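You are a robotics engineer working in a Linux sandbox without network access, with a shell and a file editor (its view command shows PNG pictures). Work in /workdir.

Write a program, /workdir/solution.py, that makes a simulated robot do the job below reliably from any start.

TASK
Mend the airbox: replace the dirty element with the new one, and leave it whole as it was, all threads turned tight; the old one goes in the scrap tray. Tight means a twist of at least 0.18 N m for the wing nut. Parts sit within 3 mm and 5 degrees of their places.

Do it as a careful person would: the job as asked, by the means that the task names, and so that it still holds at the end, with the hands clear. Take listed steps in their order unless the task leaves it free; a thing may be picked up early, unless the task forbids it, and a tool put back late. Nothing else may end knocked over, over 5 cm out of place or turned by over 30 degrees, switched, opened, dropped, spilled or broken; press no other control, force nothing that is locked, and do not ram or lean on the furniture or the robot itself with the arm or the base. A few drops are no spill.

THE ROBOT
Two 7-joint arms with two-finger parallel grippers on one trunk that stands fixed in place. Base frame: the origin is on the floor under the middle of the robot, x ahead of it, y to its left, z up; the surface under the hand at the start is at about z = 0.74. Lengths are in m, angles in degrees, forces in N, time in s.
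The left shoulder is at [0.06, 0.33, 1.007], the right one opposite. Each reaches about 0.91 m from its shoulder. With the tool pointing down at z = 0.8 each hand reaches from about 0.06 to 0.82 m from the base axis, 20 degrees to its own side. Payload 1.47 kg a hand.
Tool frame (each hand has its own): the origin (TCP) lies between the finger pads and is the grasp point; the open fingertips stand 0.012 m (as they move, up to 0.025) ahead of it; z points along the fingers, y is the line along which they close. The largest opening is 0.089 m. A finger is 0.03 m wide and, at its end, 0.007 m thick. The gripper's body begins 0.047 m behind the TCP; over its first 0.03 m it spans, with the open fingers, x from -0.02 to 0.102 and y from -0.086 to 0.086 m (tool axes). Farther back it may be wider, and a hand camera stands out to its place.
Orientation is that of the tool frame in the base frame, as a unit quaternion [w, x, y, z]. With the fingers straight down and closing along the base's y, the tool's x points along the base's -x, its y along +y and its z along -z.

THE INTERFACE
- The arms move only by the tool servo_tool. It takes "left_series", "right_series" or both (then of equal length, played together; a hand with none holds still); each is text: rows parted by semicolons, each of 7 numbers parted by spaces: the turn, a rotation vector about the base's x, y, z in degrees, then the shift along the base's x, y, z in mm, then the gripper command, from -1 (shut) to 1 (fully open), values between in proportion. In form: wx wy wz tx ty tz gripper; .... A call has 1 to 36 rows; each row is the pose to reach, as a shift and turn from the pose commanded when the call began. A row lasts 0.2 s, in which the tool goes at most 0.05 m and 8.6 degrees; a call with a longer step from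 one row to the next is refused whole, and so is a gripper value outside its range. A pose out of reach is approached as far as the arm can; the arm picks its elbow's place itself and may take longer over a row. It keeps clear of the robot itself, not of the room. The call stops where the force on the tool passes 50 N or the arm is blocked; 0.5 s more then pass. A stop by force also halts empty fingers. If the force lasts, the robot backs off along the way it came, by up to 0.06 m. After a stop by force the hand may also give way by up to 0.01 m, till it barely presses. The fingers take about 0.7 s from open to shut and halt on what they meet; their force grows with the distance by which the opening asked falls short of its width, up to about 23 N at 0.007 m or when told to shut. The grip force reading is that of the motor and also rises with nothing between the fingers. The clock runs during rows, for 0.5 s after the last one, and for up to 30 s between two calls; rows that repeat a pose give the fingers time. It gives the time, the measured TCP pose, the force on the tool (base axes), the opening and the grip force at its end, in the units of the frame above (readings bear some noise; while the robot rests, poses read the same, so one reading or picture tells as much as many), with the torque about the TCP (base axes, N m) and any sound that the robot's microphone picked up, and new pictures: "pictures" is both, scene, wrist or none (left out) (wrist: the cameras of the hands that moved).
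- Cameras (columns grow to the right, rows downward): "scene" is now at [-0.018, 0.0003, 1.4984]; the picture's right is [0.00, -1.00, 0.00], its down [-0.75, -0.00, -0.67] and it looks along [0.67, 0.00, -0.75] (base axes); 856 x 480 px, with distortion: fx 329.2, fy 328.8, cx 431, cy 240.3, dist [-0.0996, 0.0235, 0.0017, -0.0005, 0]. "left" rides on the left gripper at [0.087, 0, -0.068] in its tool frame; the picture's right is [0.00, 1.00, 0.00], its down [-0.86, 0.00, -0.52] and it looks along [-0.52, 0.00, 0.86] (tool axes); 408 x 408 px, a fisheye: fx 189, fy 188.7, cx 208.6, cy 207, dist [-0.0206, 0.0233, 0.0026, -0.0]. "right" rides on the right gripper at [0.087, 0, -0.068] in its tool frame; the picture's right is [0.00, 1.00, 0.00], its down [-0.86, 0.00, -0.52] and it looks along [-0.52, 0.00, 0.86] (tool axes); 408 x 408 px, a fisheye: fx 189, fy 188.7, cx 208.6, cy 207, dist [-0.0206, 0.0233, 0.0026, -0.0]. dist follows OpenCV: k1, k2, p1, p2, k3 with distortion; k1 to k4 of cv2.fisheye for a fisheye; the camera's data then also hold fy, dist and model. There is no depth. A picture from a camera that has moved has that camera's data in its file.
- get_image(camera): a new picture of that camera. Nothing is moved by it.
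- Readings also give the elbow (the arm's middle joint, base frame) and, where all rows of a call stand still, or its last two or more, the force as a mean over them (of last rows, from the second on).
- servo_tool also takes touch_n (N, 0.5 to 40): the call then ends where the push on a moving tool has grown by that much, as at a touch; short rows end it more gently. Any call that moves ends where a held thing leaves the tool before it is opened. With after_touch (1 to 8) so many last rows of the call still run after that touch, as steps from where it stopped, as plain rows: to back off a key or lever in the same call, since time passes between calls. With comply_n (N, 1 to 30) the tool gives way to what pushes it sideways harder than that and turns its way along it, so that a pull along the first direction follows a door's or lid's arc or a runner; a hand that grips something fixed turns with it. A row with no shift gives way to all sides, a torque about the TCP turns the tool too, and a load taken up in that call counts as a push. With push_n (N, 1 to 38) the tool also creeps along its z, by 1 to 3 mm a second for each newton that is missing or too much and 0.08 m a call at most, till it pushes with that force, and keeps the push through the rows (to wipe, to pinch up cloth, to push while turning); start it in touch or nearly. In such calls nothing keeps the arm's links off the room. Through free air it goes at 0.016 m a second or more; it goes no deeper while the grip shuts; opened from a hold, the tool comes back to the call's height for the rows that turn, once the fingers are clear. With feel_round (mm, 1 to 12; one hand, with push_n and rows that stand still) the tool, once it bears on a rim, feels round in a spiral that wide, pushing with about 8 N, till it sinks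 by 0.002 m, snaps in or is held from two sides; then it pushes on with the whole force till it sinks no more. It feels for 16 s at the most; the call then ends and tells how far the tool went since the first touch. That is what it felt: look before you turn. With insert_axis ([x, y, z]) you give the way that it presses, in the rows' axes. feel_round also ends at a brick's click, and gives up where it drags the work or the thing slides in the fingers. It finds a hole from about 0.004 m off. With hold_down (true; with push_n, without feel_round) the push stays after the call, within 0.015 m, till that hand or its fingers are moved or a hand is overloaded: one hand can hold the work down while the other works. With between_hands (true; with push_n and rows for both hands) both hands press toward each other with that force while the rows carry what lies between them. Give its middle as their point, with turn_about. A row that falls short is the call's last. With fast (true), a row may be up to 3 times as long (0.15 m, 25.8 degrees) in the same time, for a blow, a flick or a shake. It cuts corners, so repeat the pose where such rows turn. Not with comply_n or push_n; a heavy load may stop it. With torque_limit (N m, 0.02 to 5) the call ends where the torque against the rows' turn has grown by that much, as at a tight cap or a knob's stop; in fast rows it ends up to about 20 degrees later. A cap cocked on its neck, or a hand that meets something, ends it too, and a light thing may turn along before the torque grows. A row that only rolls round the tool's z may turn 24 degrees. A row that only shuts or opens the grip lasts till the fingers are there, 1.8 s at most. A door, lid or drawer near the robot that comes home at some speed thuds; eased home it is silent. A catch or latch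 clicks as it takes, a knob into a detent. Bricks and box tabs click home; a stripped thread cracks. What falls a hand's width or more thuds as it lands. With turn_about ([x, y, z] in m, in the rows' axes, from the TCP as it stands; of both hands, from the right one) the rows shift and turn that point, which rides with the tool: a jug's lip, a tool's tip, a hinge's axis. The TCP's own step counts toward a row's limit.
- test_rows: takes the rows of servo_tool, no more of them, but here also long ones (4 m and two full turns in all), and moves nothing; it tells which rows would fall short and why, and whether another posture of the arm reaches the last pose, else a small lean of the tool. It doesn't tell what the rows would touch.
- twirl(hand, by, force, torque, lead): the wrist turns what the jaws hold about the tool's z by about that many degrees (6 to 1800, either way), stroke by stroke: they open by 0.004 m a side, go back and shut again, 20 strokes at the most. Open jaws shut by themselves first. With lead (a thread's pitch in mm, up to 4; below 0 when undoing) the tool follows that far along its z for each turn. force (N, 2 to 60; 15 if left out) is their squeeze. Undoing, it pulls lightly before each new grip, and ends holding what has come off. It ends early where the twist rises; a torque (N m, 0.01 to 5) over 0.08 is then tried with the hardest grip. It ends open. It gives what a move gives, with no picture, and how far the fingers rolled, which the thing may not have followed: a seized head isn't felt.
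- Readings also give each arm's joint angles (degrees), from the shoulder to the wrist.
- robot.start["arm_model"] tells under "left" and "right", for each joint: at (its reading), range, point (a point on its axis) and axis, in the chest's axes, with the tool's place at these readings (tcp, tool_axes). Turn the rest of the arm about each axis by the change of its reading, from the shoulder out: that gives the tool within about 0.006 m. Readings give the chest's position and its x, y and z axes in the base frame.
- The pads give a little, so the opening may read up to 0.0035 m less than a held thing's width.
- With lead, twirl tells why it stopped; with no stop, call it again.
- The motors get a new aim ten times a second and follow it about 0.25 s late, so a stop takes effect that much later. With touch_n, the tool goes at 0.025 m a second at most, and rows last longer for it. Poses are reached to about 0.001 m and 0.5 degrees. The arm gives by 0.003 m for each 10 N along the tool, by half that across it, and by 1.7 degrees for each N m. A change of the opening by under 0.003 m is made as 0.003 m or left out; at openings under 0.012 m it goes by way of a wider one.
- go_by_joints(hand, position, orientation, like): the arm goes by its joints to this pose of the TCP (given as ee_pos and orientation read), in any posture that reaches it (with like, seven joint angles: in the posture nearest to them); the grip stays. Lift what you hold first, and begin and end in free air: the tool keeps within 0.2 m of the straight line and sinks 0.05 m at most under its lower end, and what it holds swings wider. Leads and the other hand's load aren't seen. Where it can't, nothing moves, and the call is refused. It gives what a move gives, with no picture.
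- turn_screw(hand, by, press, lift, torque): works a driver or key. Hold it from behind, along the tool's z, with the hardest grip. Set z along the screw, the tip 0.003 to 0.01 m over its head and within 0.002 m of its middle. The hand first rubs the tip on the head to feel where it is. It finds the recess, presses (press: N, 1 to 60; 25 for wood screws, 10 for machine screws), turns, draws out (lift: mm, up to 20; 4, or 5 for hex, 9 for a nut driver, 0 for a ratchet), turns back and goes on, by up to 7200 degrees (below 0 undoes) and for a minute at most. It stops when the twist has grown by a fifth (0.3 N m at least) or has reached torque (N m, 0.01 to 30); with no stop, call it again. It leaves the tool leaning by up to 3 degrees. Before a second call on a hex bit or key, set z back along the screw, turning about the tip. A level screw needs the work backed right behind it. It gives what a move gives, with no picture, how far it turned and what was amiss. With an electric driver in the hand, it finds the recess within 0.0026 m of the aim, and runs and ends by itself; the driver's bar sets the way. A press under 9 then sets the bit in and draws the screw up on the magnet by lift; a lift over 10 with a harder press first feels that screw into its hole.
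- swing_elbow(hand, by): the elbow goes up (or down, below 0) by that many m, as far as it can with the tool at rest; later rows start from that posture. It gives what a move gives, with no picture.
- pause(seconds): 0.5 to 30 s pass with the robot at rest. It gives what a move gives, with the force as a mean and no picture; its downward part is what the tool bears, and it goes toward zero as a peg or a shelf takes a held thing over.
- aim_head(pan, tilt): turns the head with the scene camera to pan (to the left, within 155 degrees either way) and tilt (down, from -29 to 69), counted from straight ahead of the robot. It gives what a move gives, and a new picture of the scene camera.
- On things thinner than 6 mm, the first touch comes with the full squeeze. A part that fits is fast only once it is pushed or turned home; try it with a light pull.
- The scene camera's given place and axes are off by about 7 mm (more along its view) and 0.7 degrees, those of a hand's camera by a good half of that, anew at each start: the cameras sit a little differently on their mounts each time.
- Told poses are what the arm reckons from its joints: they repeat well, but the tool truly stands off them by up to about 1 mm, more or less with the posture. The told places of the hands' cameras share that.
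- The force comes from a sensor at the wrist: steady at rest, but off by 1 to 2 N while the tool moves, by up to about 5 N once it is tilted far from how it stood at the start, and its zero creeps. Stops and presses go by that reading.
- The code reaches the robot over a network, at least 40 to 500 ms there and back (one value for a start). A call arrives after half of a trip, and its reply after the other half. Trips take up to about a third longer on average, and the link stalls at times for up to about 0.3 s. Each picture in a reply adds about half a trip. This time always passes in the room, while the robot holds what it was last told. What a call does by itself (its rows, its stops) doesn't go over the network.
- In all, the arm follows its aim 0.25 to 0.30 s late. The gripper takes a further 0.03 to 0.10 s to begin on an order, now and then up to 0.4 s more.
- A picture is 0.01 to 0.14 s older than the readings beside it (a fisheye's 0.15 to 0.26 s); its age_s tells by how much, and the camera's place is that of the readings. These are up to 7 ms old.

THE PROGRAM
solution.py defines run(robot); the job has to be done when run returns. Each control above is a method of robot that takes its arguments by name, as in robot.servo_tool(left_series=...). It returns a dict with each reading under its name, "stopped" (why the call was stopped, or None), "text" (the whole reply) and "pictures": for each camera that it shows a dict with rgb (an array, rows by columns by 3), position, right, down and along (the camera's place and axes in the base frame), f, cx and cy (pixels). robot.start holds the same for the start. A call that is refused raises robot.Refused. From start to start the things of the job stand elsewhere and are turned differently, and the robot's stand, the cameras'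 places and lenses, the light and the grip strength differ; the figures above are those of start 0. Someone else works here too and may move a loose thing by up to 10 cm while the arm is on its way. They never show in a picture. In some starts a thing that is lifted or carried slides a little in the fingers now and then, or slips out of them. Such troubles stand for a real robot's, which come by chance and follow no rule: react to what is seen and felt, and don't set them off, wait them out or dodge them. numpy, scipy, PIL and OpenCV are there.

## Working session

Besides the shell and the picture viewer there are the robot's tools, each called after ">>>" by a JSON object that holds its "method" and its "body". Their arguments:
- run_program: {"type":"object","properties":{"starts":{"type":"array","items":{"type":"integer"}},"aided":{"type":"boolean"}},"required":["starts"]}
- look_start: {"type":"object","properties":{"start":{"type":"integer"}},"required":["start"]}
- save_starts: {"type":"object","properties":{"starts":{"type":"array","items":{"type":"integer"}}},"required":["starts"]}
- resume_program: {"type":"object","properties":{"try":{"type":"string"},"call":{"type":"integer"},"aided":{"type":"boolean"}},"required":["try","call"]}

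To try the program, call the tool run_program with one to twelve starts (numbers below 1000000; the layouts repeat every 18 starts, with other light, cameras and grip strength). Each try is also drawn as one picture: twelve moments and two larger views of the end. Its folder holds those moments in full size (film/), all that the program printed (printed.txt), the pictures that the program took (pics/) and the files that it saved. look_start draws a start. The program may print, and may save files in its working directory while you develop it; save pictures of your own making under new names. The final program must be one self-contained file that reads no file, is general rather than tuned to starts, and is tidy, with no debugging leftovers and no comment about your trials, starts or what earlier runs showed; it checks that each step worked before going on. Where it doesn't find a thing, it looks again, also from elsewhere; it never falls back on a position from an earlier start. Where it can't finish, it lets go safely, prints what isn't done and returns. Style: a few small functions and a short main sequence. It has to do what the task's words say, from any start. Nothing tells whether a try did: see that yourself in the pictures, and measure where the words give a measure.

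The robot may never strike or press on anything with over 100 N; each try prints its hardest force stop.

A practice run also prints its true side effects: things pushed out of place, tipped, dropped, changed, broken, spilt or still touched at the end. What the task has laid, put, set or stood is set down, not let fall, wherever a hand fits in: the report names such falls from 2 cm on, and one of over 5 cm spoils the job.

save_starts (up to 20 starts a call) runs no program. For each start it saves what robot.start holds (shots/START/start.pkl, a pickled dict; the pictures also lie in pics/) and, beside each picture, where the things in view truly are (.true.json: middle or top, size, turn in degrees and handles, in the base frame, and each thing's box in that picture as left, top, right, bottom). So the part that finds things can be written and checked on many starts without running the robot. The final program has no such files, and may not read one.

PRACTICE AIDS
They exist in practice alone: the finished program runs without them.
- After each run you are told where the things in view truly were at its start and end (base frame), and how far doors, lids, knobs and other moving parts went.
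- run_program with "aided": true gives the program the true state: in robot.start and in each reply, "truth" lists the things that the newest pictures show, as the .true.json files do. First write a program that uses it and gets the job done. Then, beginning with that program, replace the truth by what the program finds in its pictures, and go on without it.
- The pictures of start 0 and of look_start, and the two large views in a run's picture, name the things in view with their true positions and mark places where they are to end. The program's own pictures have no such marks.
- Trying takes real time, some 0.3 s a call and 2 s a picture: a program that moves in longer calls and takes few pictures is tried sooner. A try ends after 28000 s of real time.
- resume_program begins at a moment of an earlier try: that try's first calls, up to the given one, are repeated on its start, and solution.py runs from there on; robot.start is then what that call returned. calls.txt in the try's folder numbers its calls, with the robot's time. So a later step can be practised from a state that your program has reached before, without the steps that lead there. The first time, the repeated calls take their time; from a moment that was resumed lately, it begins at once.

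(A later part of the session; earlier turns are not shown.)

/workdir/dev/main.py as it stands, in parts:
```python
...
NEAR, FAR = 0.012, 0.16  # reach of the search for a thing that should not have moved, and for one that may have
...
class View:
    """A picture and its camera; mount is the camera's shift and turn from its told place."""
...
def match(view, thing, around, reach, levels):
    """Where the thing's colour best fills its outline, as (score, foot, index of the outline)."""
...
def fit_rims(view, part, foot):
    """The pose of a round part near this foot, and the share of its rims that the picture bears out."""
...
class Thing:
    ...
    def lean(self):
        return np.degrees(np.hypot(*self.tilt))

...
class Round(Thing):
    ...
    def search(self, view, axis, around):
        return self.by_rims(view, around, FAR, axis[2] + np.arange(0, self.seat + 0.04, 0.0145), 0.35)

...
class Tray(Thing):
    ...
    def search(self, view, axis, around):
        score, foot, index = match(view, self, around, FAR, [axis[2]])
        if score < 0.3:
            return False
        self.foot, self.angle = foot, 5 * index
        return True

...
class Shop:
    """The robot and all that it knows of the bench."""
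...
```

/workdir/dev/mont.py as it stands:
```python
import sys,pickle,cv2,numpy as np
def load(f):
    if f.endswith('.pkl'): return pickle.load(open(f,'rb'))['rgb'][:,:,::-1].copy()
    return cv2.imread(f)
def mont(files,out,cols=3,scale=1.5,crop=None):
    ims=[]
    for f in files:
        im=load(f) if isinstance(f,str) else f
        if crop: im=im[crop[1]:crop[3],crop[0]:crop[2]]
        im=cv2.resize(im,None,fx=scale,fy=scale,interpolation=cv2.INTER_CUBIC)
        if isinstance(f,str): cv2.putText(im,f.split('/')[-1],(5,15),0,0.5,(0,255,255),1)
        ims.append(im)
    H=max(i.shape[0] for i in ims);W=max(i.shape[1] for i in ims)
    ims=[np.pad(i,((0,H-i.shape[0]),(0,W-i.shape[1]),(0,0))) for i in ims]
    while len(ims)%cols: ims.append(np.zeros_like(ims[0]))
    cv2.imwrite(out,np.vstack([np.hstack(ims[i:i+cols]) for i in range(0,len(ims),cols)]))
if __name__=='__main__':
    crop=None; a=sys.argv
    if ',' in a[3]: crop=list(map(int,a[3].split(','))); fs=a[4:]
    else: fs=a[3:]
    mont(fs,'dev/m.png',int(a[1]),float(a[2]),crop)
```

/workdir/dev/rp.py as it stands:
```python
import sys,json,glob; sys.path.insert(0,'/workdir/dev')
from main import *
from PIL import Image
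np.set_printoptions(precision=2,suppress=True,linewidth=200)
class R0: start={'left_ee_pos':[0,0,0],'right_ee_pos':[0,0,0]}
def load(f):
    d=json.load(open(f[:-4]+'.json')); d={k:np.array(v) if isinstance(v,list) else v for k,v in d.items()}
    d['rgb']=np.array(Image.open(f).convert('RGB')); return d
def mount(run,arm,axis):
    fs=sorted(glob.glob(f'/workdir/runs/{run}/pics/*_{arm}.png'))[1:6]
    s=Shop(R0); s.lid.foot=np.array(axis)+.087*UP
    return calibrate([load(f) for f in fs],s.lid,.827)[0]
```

>>> {"method": "run_program", "body": {"starts": [100,101,102,103,104,105,106,107,108,109,110,111]}}

```text
start 100: the program ran to its end; ended at 626 s after 281 calls; force stops 0; side effects: none; picture: runs/031_start100/film.png
truly, at the start (base frame, m): new element middle [0.476, 0.224, 0.764], turned 98.0 degrees; airbox lid middle [0.575, 0.0, 0.839], turned -90.0 degrees; wing nut middle [0.575, 0.0, 0.861], turned -90.0 degrees; dirty element middle [0.575, 0.0, 0.808], turned -90.0 degrees; scrap tray top [0.595, -0.26, 0.744], turned -90.0 degrees
truly, at the end (base frame, m): new element middle [0.576, 0.001, 0.808], turned 76.0 degrees; airbox lid middle [0.576, 0.0, 0.839], turned -87.0 degrees; wing nut middle [0.575, 0.0, 0.861], turned 145.0 degrees; dirty element middle [0.594, -0.258, 0.768], turned -115.0 degrees; scrap tray top [0.595, -0.26, 0.744], turned -90.0 degrees; scrap tray middle [0.595, -0.26, 0.755], turned -90.0 degrees
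The airbox is mended.

start 101: the program ran to its end; ended at 614 s after 289 calls; force stops 0; side effects: none; picture: runs/031_start101/film.png
truly, at the start (base frame, m): new element middle [0.591, 0.254, 0.764], turned -47.0 degrees; airbox lid middle [0.575, -0.05, 0.839], turned -90.0 degrees; wing nut middle [0.575, -0.05, 0.861], turned -90.0 degrees; dirty element middle [0.575, -0.05, 0.808], turned -90.0 degrees; scrap tray top [0.595, -0.31, 0.744], turned -90.0 degrees; scrap tray middle [0.595, -0.31, 0.755], turned -90.0 degrees
truly, at the end (base frame, m): new element middle [0.576, -0.05, 0.808], turned -73.0 degrees; airbox lid middle [0.575, -0.05, 0.839], turned -98.0 degrees; wing nut middle [0.575, -0.05, 0.861], turned -156.0 degrees; dirty element middle [0.594, -0.309, 0.768], turned -119.0 degrees; scrap tray top [0.595, -0.31, 0.744], turned -90.0 degrees; scrap tray middle [0.595, -0.31, 0.755], turned -90.0 degrees
The airbox is mended.

start 102: the program ran to its end; ended at 715 s after 282 calls; force stops 0; side effects: none; picture: runs/031_start102/film.png
truly, at the start (base frame, m): new element middle [0.623, 0.317, 0.764], turned 42.0 degrees; airbox lid middle [0.575, 0.05, 0.839], turned -90.0 degrees; wing nut middle [0.575, 0.05, 0.861], turned -90.0 degrees; dirty element middle [0.575, 0.05, 0.808], turned -90.0 degrees; scrap tray top [0.595, -0.21, 0.744], turned -90.0 degrees
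truly, at the end (base frame, m): new element middle [0.575, 0.05, 0.808], turned 14.0 degrees; airbox lid middle [0.575, 0.051, 0.839], turned -83.0 degrees; wing nut middle [0.575, 0.05, 0.861], turned 144.0 degrees; dirty element middle [0.596, -0.211, 0.768], turned -113.0 degrees; scrap tray top [0.595, -0.21, 0.744], turned -90.0 degrees
The airbox is mended.

start 103: the program ran to its end; ended at 687 s after 299 calls; force stops 0; side effects: none; picture: runs/031_start103/film.png
truly, at the start (base frame, m): new element middle [0.532, 0.268, 0.764], turned 39.0 degrees; airbox lid middle [0.575, 0.05, 0.839], turned -90.0 degrees; wing nut middle [0.575, 0.05, 0.861], turned -90.0 degrees; dirty element middle [0.575, 0.05, 0.808], turned -90.0 degrees; scrap tray top [0.595, -0.21, 0.744], turned -90.0 degrees; scrap tray middle [0.595, -0.21, 0.755], turned -90.0 degrees
truly, at the end (base frame, m): new element middle [0.576, 0.051, 0.808], turned 17.0 degrees; airbox lid middle [0.575, 0.051, 0.839], turned -87.0 degrees; wing nut middle [0.575, 0.05, 0.861], turned 103.0 degrees; dirty element middle [0.592, -0.208, 0.768], turned -113.0 degrees; scrap tray top [0.595, -0.21, 0.744], turned -90.0 degrees
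Trying again: the lid slipped out of the fingers
The airbox is mended.

start 104: the program ran to its end; ended at 610 s after 274 calls; force stops 0; side effects: none; picture: runs/031_start104/film.png
truly, at the start (base frame, m): new element middle [0.687, 0.383, 0.764], turned -96.0 degrees; airbox lid middle [0.675, 0.1, 0.839], turned -90.0 degrees; wing nut middle [0.675, 0.1, 0.861], turned -90.0 degrees; dirty element middle [0.675, 0.1, 0.808], turned -90.0 degrees; scrap tray top [0.695, -0.16, 0.744], turned -90.0 degrees
truly, at the end (base frame, m): new element middle [0.675, 0.101, 0.808], turned -122.0 degrees; airbox lid middle [0.676, 0.1, 0.839], turned -90.0 degrees; wing nut middle [0.675, 0.1, 0.861], turned 143.0 degrees; dirty element middle [0.694, -0.159, 0.768], turned -109.0 degrees; scrap tray top [0.695, -0.16, 0.744], turned -90.0 degrees
The airbox is mended.

start 105: the program ran to its end; ended at 641 s after 291 calls; force stops 0; side effects: none; picture: runs/031_start105/film.png
truly, at the start (base frame, m): new element middle [0.628, 0.163, 0.764], turned -21.0 degrees; airbox lid middle [0.575, -0.05, 0.839], turned -90.0 degrees; wing nut middle [0.575, -0.05, 0.861], turned -90.0 degrees; dirty element middle [0.575, -0.05, 0.808], turned -90.0 degrees; scrap tray top [0.595, -0.31, 0.744], turned -90.0 degrees; scrap tray middle [0.595, -0.31, 0.755], turned -90.0 degrees
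truly, at the end (base frame, m): new element middle [0.575, -0.05, 0.808], turned -41.0 degrees; airbox lid middle [0.575, -0.051, 0.839], turned -98.0 degrees; wing nut middle [0.575, -0.05, 0.861], turned -157.0 degrees; dirty element middle [0.594, -0.31, 0.768], turned -115.0 degrees; scrap tray top [0.595, -0.31, 0.744], turned -90.0 degrees; scrap tray middle [0.595, -0.31, 0.755], turned -90.0 degrees
The airbox is mended.

start 106: the program ran to its end; ended at 616 s after 285 calls; force stops 0; side effects: none; picture: runs/031_start106/film.png
truly, at the start (base frame, m): new element middle [0.483, 0.215, 0.764], turned -33.0 degrees; airbox lid middle [0.575, 0.0, 0.839], turned -90.0 degrees; wing nut middle [0.575, 0.0, 0.861], turned -90.0 degrees; dirty element middle [0.575, 0.0, 0.808], turned -90.0 degrees; scrap tray top [0.595, -0.26, 0.744], turned -90.0 degrees
truly, at the end (base frame, m): new element middle [0.575, -0.001, 0.808], turned -51.0 degrees; airbox lid middle [0.575, -0.001, 0.839], turned -86.0 degrees; wing nut middle [0.575, 0.0, 0.861], turned 144.0 degrees; dirty element middle [0.593, -0.259, 0.768], turned -114.0 degrees; scrap tray top [0.595, -0.26, 0.744], turned -90.0 degrees; scrap tray middle [0.595, -0.26, 0.755], turned -90.0 degrees
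The airbox is mended.

start 107: the program ran to its end; ended at 647 s after 280 calls; force stops 0; side effects: none; picture: runs/031_start107/film.png
truly, at the start (base frame, m): new element middle [0.472, 0.186, 0.764], turned 167.0 degrees; airbox lid middle [0.575, 0.0, 0.839], turned -90.0 degrees; wing nut middle [0.575, 0.0, 0.861], turned -90.0 degrees; dirty element middle [0.575, 0.0, 0.808], turned -90.0 degrees; scrap tray top [0.595, -0.26, 0.744], turned -90.0 degrees; scrap tray middle [0.595, -0.26, 0.755], turned -90.0 degrees
truly, at the end (base frame, m): new element middle [0.576, 0.0, 0.808], turned 151.0 degrees; airbox lid middle [0.575, 0.0, 0.839], turned -93.0 degrees; wing nut middle [0.575, 0.0, 0.861], turned -156.0 degrees; dirty element middle [0.596, -0.261, 0.768], turned -118.0 degrees; scrap tray top [0.595, -0.26, 0.744], turned -90.0 degrees; scrap tray middle [0.595, -0.26, 0.755], turned -90.0 degrees
The airbox is mended.

start 108: the program ran to its end; ended at 362 s after 183 calls; force stops 0; side effects: none; picture: runs/031_start108/film.png
truly, at the start (base frame, m): new element middle [0.581, 0.298, 0.764], turned -45.0 degrees; airbox lid middle [0.675, 0.05, 0.839], turned -90.0 degrees; wing nut middle [0.675, 0.05, 0.861], turned -90.0 degrees; dirty element middle [0.675, 0.05, 0.808], turned -90.0 degrees; scrap tray top [0.695, -0.21, 0.744], turned -90.0 degrees; scrap tray middle [0.695, -0.21, 0.755], turned -90.0 degrees
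truly, at the end (base frame, m): new element middle [0.581, 0.298, 0.764], turned -45.0 degrees; airbox lid middle [0.557, 0.072, 0.798], turned -96.0 degrees; wing nut middle [0.458, -0.109, 0.75], turned -30.0 degrees; dirty element middle [0.677, 0.049, 0.808], turned -90.0 degrees; scrap tray top [0.695, -0.21, 0.744], turned -90.0 degrees
Trying again: the lid slipped out of the fingers
Trying again: the lid has moved
Trying again: the lid has moved
Trying again: the lid has moved
Trying again: the lid has moved
Trying again: the lid has moved
Trying again: the lid has moved
Trying again: the lid has moved
Trying again: the lid has moved
Trying again: the lid has moved
Not done: take off the lid; put the dirty element in the scrap tray; fit the new element; fit the lid; turn the wing nut tight

start 109: the program ran to its end; ended at 708 s after 282 calls; force stops 0; side effects: none; picture: runs/031_start109/film.png
truly, at the start (base frame, m): new element middle [0.628, 0.079, 0.764], turned -70.0 degrees; airbox lid middle [0.625, -0.1, 0.839], turned -90.0 degrees; wing nut middle [0.625, -0.1, 0.861], turned -90.0 degrees; dirty element middle [0.625, -0.1, 0.808], turned -90.0 degrees; scrap tray top [0.645, -0.36, 0.744], turned -90.0 degrees
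truly, at the end (base frame, m): new element middle [0.626, -0.101, 0.808], turned -91.0 degrees; airbox lid middle [0.625, -0.1, 0.839], turned -91.0 degrees; wing nut middle [0.625, -0.1, 0.861], turned -156.0 degrees; dirty element middle [0.646, -0.361, 0.768], turned -115.0 degrees; scrap tray top [0.645, -0.36, 0.744], turned -90.0 degrees
Trying again: the new element has moved
Trying again: the right hand fell short
The airbox is mended.

start 110: the program ran to its end; ended at 605 s after 273 calls; force stops 0; side effects: none; picture: runs/031_start110/film.png
truly, at the start (base frame, m): new element middle [0.621, 0.195, 0.764], turned -143.0 degrees; airbox lid middle [0.575, 0.0, 0.839], turned -90.0 degrees; wing nut middle [0.575, 0.0, 0.861], turned -90.0 degrees; dirty element middle [0.575, 0.0, 0.808], turned -90.0 degrees; scrap tray top [0.595, -0.26, 0.744], turned -90.0 degrees; scrap tray middle [0.595, -0.26, 0.755], turned -90.0 degrees
truly, at the end (base frame, m): new element middle [0.576, 0.0, 0.808], turned -163.0 degrees; airbox lid middle [0.575, -0.001, 0.839], turned -86.0 degrees; wing nut middle [0.575, 0.0, 0.861], turned 144.0 degrees; dirty element middle [0.594, -0.257, 0.768], turned -114.0 degrees; scrap tray top [0.595, -0.26, 0.744], turned -90.0 degrees; scrap tray middle [0.595, -0.26, 0.755], turned -90.0 degrees
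The airbox is mended.

start 111: the program ran to its end; ended at 677 s after 300 calls; force stops 0; side effects: none; picture: runs/031_start111/film.png
truly, at the start (base frame, m): new element middle [0.702, 0.337, 0.764], turned 47.0 degrees; airbox lid middle [0.575, 0.1, 0.839], turned -90.0 degrees; wing nut middle [0.575, 0.1, 0.861], turned -90.0 degrees; dirty element middle [0.575, 0.1, 0.808], turned -90.0 degrees; scrap tray top [0.595, -0.16, 0.744], turned -90.0 degrees; scrap tray middle [0.595, -0.16, 0.755], turned -90.0 degrees
truly, at the end (base frame, m): new element middle [0.575, 0.1, 0.808], turned 23.0 degrees; airbox lid middle [0.575, 0.1, 0.839], turned -89.0 degrees; wing nut middle [0.575, 0.1, 0.861], turned -36.0 degrees; dirty element middle [0.595, -0.159, 0.768], turned -112.0 degrees; scrap tray top [0.595, -0.16, 0.744], turned -90.0 degrees
Trying again: the wing nut slipped out of the fingers
Trying again: the lid slipped out of the fingers
Trying again: the wing nut slipped out of the fingers
The airbox is mended.
```

```bash
cd /workdir; md5sum solution.py dev/main.py; ls runs/031_start108 runs/031_start108/pics | grep -v json | tr '\n' ' '; echo; sed -n 135,183p runs/031_start108/calls.txt | cut -c1-200
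```

```text
f6a6e232f38b23b2fcaddb33bd9a8fbe  solution.py
f6a6e232f38b23b2fcaddb33bd9a8fbe  dev/main.py
runs/031_start108: calls.txt film film.png pics printed.txt solution.py  runs/031_start108/pics: 000_left.png 000_right.png 000_scene.png 011_scene.png 014_right.png 017_right.png 019_right.png 021_right.png 024_right.png 031_left.png 033_left.png 035_left.png 038_left.png 040_left.png 048_left.png 050_left.png 135_scene.png 144_left.png 146_left.png 149_left.png 151_left.png 153_left.png 154_scene.png 159_left.png 162_left.png 165_left.png 169_left.png 172_left.png 175_left.png 178_left.png 182_left.png 185_left.png 188_left.png 191_left.png 195_left.png 198_left.png 201_left.png 204_left.png 207_left.png 211_left.png 214_left.png 
135 295.6 s get_image
136 296.9 s servo_tool
137 300.5 s servo_tool
138 300.6 s get_image
139 302.3 s servo_tool
140 303.5 s servo_tool
141 303.5 s get_image
142 304.8 s servo_tool
143 308.4 s servo_tool
144 308.5 s get_image
145 310.1 s servo_tool
146 311.3 s servo_tool
147 311.4 s get_image
148 312.7 s servo_tool
149 316.3 s servo_tool
150 316.3 s get_image
151 318.0 s servo_tool
152 319.2 s servo_tool
153 319.2 s get_image
154 320.5 s servo_tool
155 324.1 s servo_tool
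156 324.2 s get_image
157 325.9 s servo_tool
158 327.1 s servo_tool
159 327.1 s get_image
160 328.4 s servo_tool
161 331.8 s servo_tool
162 331.8 s get_image
163 333.5 s servo_tool
164 334.9 s servo_tool
165 334.9 s get_image
166 336.2 s servo_tool
167 339.6 s servo_tool
168 339.7 s get_image
169 341.5 s servo_tool
170 342.7 s servo_tool
171 342.7 s get_image
172 344.0 s servo_tool
173 347.6 s servo_tool
174 347.7 s get_image
175 349.4 s servo_tool
176 350.6 s servo_tool
177 350.6 s get_image
178 351.9 s servo_tool
179 355.5 s servo_tool
180 355.5 s get_image
181 357.2 s servo_tool
182 358.8 s servo_tool
183 361.8 s servo_tool
```

View /workdir/runs/031_start108/film.png

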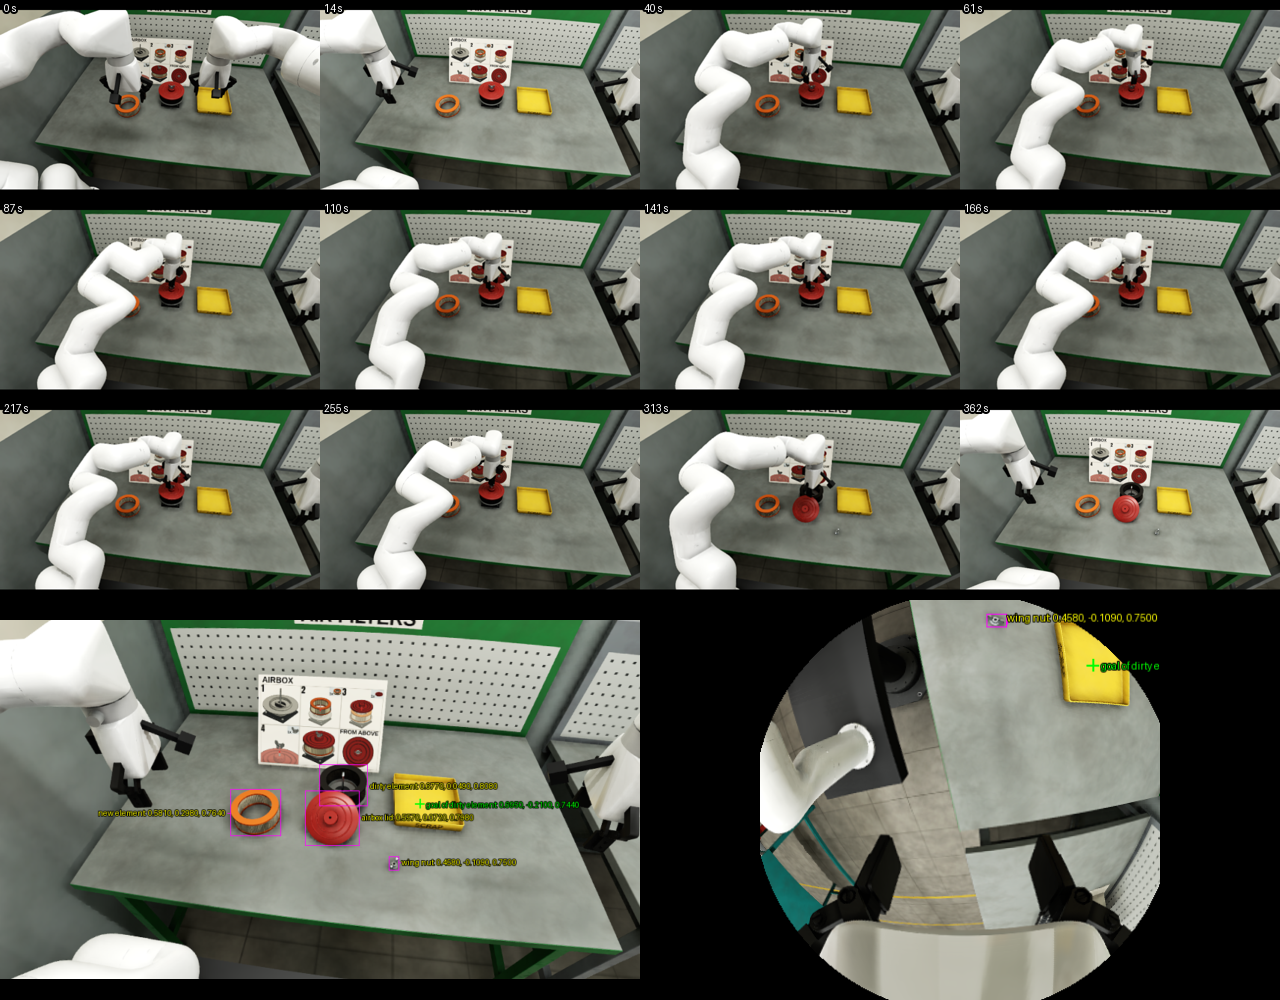

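```bash
cd /workdir; sed -n 118,140p runs/031_start108/calls.txt | cut -c1-200; P=runs/031_start108/pics; python3 dev/mont.py 3 1.3 $P/153_left.png $P/159_left.png $P/162_left.png $P/165_left.png $P/169_left.png $P/172_left.png; cd dev; cat > t31.py <<'E'
from rp import *
m=mount('031_start108','left',[.675,.05,.74]); print(m)
s=Shop(R0); lid=s.lid; axis=np.array([.675,.05,.74]); lid.foot=np.array([.62,.06,.85])
for n in (159,162,165,169,172,175,178):
    v=View(load(f'/workdir/runs/031_start108/pics/{n}_left.png'),m)
    ok=lid.search(v,axis,lid.foot); a=(ok,lid.foot*1000,lid.lean())
    sc,ft,_=match(v,lid,lid.foot,NEAR,[lid.foot[2]]); p,sup=fit_rims(v,lid,ft)
    print(n,v.origin*1000,a,'check',sc,ft*1000,p[:3]*1000,np.degrees(p[3:]),sup)
E
python3 t31.py
```

```text
118 277.4 s servo_tool
119 277.4 s get_image
120 280.1 s servo_tool
121 280.1 s get_image
122 281.9 s servo_tool
123 282.0 s get_image
124 282.1 s get_image
125 283.9 s servo_tool
126 285.8 s servo_tool
127 286.7 s servo_tool
128 287.7 s servo_tool
129 287.8 s get_image
130 289.1 s servo_tool
131 292.7 s servo_tool
132 292.7 s get_image
133 294.4 s servo_tool
134 295.6 s servo_tool
135 295.6 s get_image
136 296.9 s servo_tool
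137 300.5 s servo_tool
138 300.6 s get_image
139 302.3 s servo_tool
140 303.5 s servo_tool
[ 0.    0.   -0.   -0.   -0.01 -0.  ]
159 [ 517.37    1.71 1001.56] (True, array([577.06,  56.47, 790.04]), np.float64(37.479695015488744)) check 0.8142513 [577.06  68.47 790.04] [577.06  56.46 790.05] [34.61 14.39] 0.85
162 [545.54 -35.9  935.04] (True, array([564.34,  70.03, 788.47]), np.float64(39.092617701086056)) check 0.51669174 [576.34  79.03 788.47] [564.34  70.   788.56] [ -8.39 -38.22] 0.7333333333333333
165 [ 496.49    4.21 1001.26] (True, array([574.67,  55.94, 790.48]), np.float64(33.54066335354532)) check 0.8153611 [577.67  67.94 790.48] [574.67  55.95 790.47] [33.14  5.15] 0.8083333333333333
169 [537.05 -36.41 936.75] (True, array([631.94, 154.51, 711.16]), np.float64(38.63496064945177)) check 0.42316437 [643.94 166.51 711.16] [635.15 159.68 709.33] [ 23.2  -23.26] 0.43333333333333335
172 [ 497.96    2.92 1001.05] (True, array([574.53,  55.93, 790.01]), np.float64(34.33491728598352)) check 0.8191202 [577.53  67.93 790.01] [574.54  55.93 790.  ] [33.79  6.06] 0.8083333333333333
175 [537.45 -36.   935.94] (True, array([632.53, 155.24, 710.85]), np.float64(39.6682187682565)) check 0.42124015 [644.53 167.24 710.85] [634.58 158.31 709.16] [ 24.51 -27.25] 0.44166666666666665
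178 [ 497.17    4.53 1002.14] (True, array([574.41,  56.28, 790.36]), np.float64(33.54121732194721)) check 0.81950897 [577.41  68.28 790.36] [574.42  56.28 790.35] [33.06  5.66] 0.8
```

View /workdir/dev/m.png

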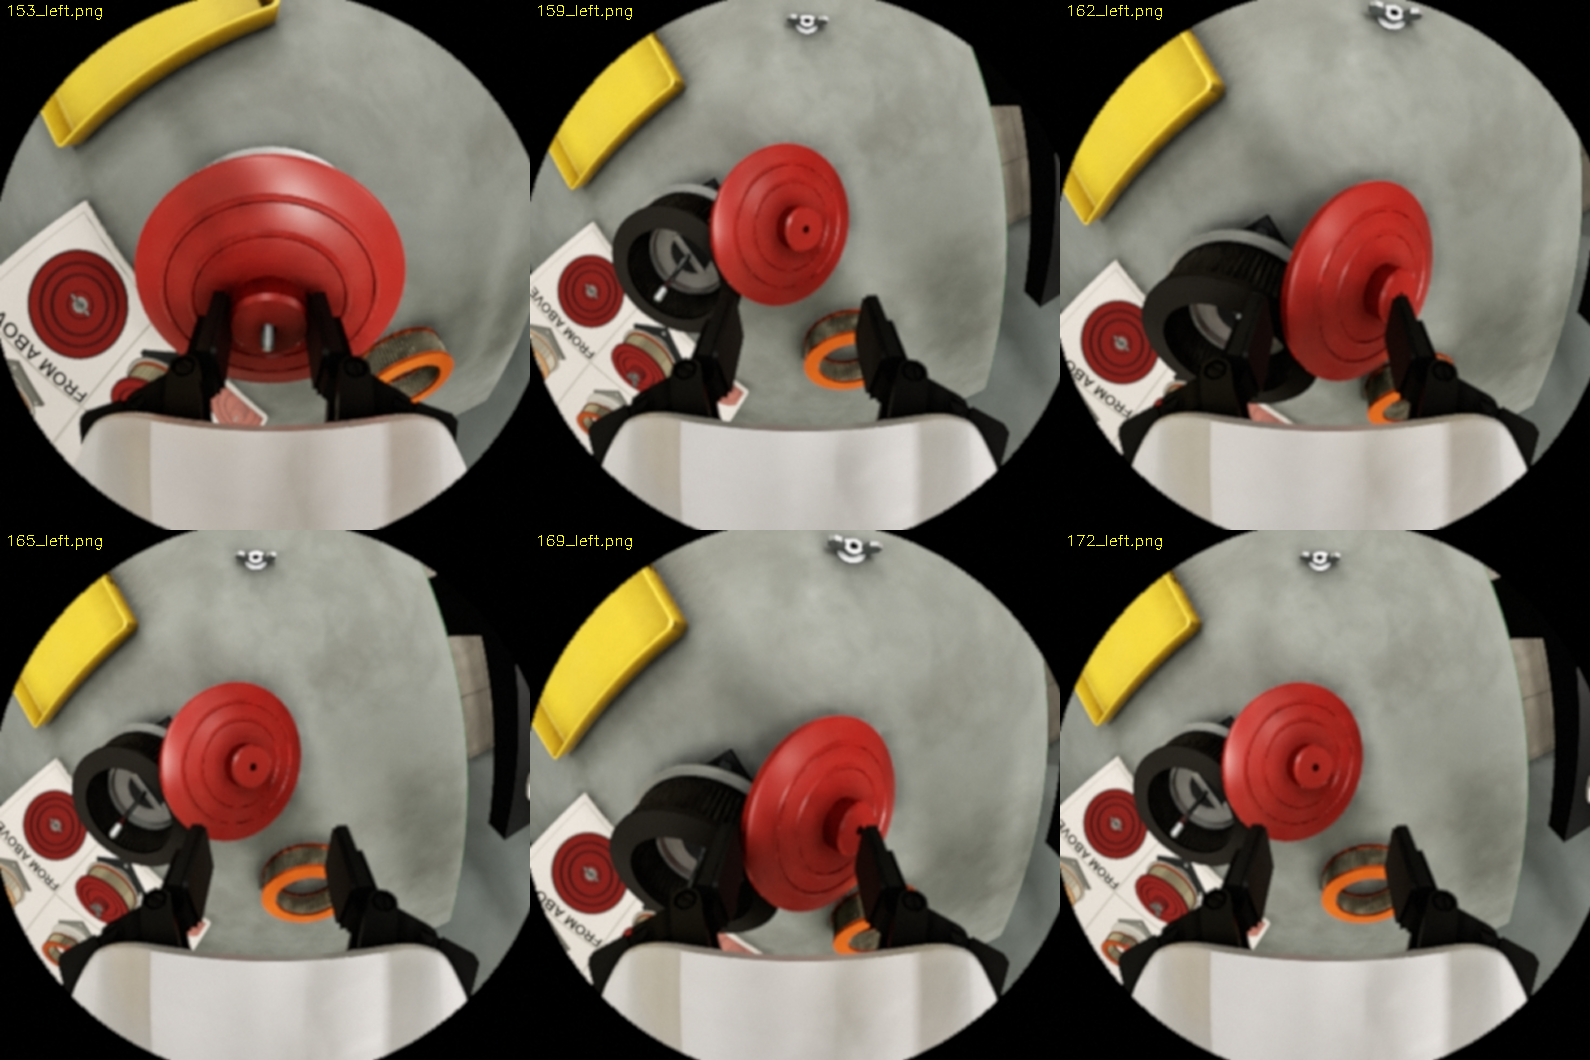

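```bash
cd /workdir; cat runs/*/printed.txt | grep -i 'trying again' | sort | uniq -c | sort -rn; echo; grep -l 'slipped' runs/*/printed.txt | while read f; do echo "$f: $(grep slipped $f | sed 's/Trying again: the //; s/ slipped.*//' | tr '\n' ',')"; done | tail -50; echo; grep -A4 'MISHAP the \(lid\|new\|dirty\).*slipped' runs/*/log.txt | grep 'SEE' | cut -c1-150
```

```text
     49 Trying again: the wing nut is not where it was
     29 Trying again: the right hand fell short
     18 Trying again: the fingers met something on the way to the wing nut
     13 Trying again: the wing nut slipped out of the fingers
     10 Trying again: there is no room for the fingers beside the wing nut
     10 Trying again: the lid has moved
      9 Trying again: stopped in row 2 (left hand): the arm was blocked (forearm on something outside); the commanded pose is now the measured one
      8 Trying again: the lid slipped out of the fingers
      7 Trying again: the wing nut has moved
      5 Trying again: the new element has moved
      3 Trying again: the left hand fell short
      3 Trying again: stopped in row 6 (right hand): the force on the tool passed its limit at 58 N (the readings are from after the stop); the commanded pose is now the measured one
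      3 Trying again: stopped in row 2 (left hand): the arm was blocked; the commanded pose is now the measured one
      2 Trying again: the thread has not taken
      2 Trying again: stopped in row 7 (left hand): the held thing left the tool; the commanded pose is now the measured one
      1 Trying again: the dirty element has moved
      1 Trying again: stopped in row 6 (right hand): the held thing left the tool; the commanded pose is now the measured one
      1 Trying again: stopped in row 6 (right hand): the force on the tool passed its limit at 77 N (the readings are from after the stop); the commanded pose is now the measured one
      1 Trying again: stopped in row 6 (right hand): the force on the tool passed its limit at 75 N (the readings are from after the stop); the commanded pose is now the measured one
      1 Trying again: stopped in row 6 (right hand): the force on the tool passed its limit at 70 N (the readings are from after the stop); the commanded pose is now the measured one
      1 Trying again: stopped in row 6 (right hand): the force on the tool passed its limit at 57 N (the readings are from after the stop); the commanded pose is now the measured one
      1 Trying again: stopped in row 6 (right hand): the force on the tool passed its limit at 56 N (the readings are from after the stop); the commanded pose is now the measured one
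      1 Trying again: stopped in row 6 (left hand): the held thing left the tool; the commanded pose is now the measured one
      1 Trying again: stopped in row 3 (left hand): the arm was blocked (upper arm on something outside); the commanded pose is now the measured one
      1 Trying again: stopped in row 3 (left hand): the arm was blocked (forearm on something outside); the commanded pose is now the measured one
      1 Trying again: stopped in row 23 (left hand): the arm was blocked (forearm on something outside); the commanded pose is now the measured one
      1 Trying again: stopped in row 22 (left hand): the arm was blocked (forearm on something outside); the commanded pose is now the measured one
      1 Trying again: stopped in row 2 (left hand): the arm was blocked (upper arm on something outside); the commanded pose is now the measured one
      1 Trying again: stopped in row 16 (left hand): the arm was blocked; the commanded pose is now the measured one
      1 Trying again: stopped in row 13 (left hand): the arm was blocked (upper arm on something outside); the commanded pose is now the measured one
      1 Trying again: stopped in row 1 (left hand): the arm was blocked (forearm on something outside); the commanded pose is now the measured one

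runs/012_start1/printed.txt: lid,
runs/014_start16/printed.txt: wing nut,
runs/024_start23/printed.txt: wing nut,
runs/025_start41/printed.txt: wing nut,
runs/026_start1/printed.txt: wing nut,wing nut,wing nut,
runs/026_start16/printed.txt: wing nut,
runs/026_start23/printed.txt: wing nut,wing nut,wing nut,
runs/028_start37/printed.txt: lid,
runs/028_start48/printed.txt: lid,
runs/028_start50/printed.txt: lid,
runs/029_start53/printed.txt: lid,
runs/029_start73/printed.txt: wing nut,
runs/031_start103/printed.txt: lid,
runs/031_start108/printed.txt: lid,
runs/031_start111/printed.txt: wing nut,lid,wing nut,

runs/012_start1/log.txt-  SEE lid True reach 0.16 [ 624.  -100.4  826.9] lean 0.4 ang 0 ('err', array([-1. ,  0.6, -0.1]), -91.0, 0)
```

```bash
cd /workdir; cat dev/e9.py; cat dev/sh.sh; ls dev; cat runs/031_start109/printed.txt; cat start0/pics/000_scene.true.json 2>/dev/null | head -80; ls shots/0 shots/0/pics 2>/dev/null
```

```text
def run(robot):
    """Puts the nut close to the airbox or tray, then lets the real recovery fetch it."""
    shop=Shop(robot); rng=np.random.default_rng(int(abs(robot.start['left_ee_pos'][0])*1e6))
    persist(shop,survey); persist(shop,remove_nut); nut=shop.nut
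    def tr(A):
        r=robot.get_image(camera=A.name); t=[t for t in r['truth'] if t['name']=='wing nut']; return t and (t[0]['centre'],t[0]['tilt'],round(float(apart(np.array(t[0]['centre']),A.axis)),3))
    def upright(shop):
        arm=shop.arm_for(nut.foot,shop.airbox); find(shop,arm,nut)
        if on_bench(arm, nut) and min(apart(nut.foot, arm.axis), apart(nut.foot, shop.tray.foot) + 0.02) < 0.18:
            _log('PULL'); return pull_clear(shop, arm, nut)
        grasp(arm,nut)
        if nut.lying: return stand_up(arm)
        return True
    persist(shop,upright)
    for i in range(4):
        A=[a for a in shop.arms if a.held]
        if not A: print('not held'); break
        A=A[0]
        try:
            a=rng.uniform(160,235); c=A.axis+rng.uniform(.1,.15)*heading(a); y=A.wrist_allows(a+180,c)
            A.travel(c+.19*UP,y); A.go(c+.19*UP,y,-25); A.go(c+(.045,.09)[i%2]*UP,y,-25,touch_n=3)
            A.held=None; A.jaws(.06); A.go(c+.19*UP,y,-25); A.go(c+.19*UP+.05*heading(a))
        except Mishap as e: print('setup',e)
        t=tr(A); ok=persist(shop,upright); print(i,'dropped ->',t,'recovered',ok,flush=True)
#!/bin/bash
# sh.sh run from to
sed -n "$2,$3p" /workdir/runs/$1/log.txt | sed 's/  */ /g; s/\[ /[/g; s/ \[\]//; s/array//g; s/the force on the tool changed by as much as was asked.*/TOUCH/; s/; the commanded.*//' | cut -c1-190
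aided1.py
all0.png
all1.png
data.py
e1.py
e2.py
e3.py
e4.py
e5.py
e6.py
e7.py
e8.py
e9.py
geo.py
harness.py
hue.py
lib0.py
lying.py
m.png
m2.png
main.py
main_012.py
main_025.py
main_029.py
mont.py
mounts.pkl
nutfit.py
nutset.pkl
rp.py
sh.sh
t1.py
t10.py
t11.py
t12.py
t13.py
t14.py
t15.py
t16.py
t17.py
t18.py
t19.py
t2.py
t3.py
t30.py
t31.py
t4.py
t5.py
t6.py
t7.py
t8.py
t9.py
test_cal.py
test_conf.py
test_nut.py
test_round.py
v2.py
vis.py
z.png
Trying again: the new element has moved
Trying again: the right hand fell short
The airbox is mended.
shots/0:
pics
start.pkl

shots/0/pics:
000_left.json
000_left.png
000_left.true.json
000_right.json
000_right.png
000_right.true.json
000_scene.json
000_scene.png
000_scene.true.json
```

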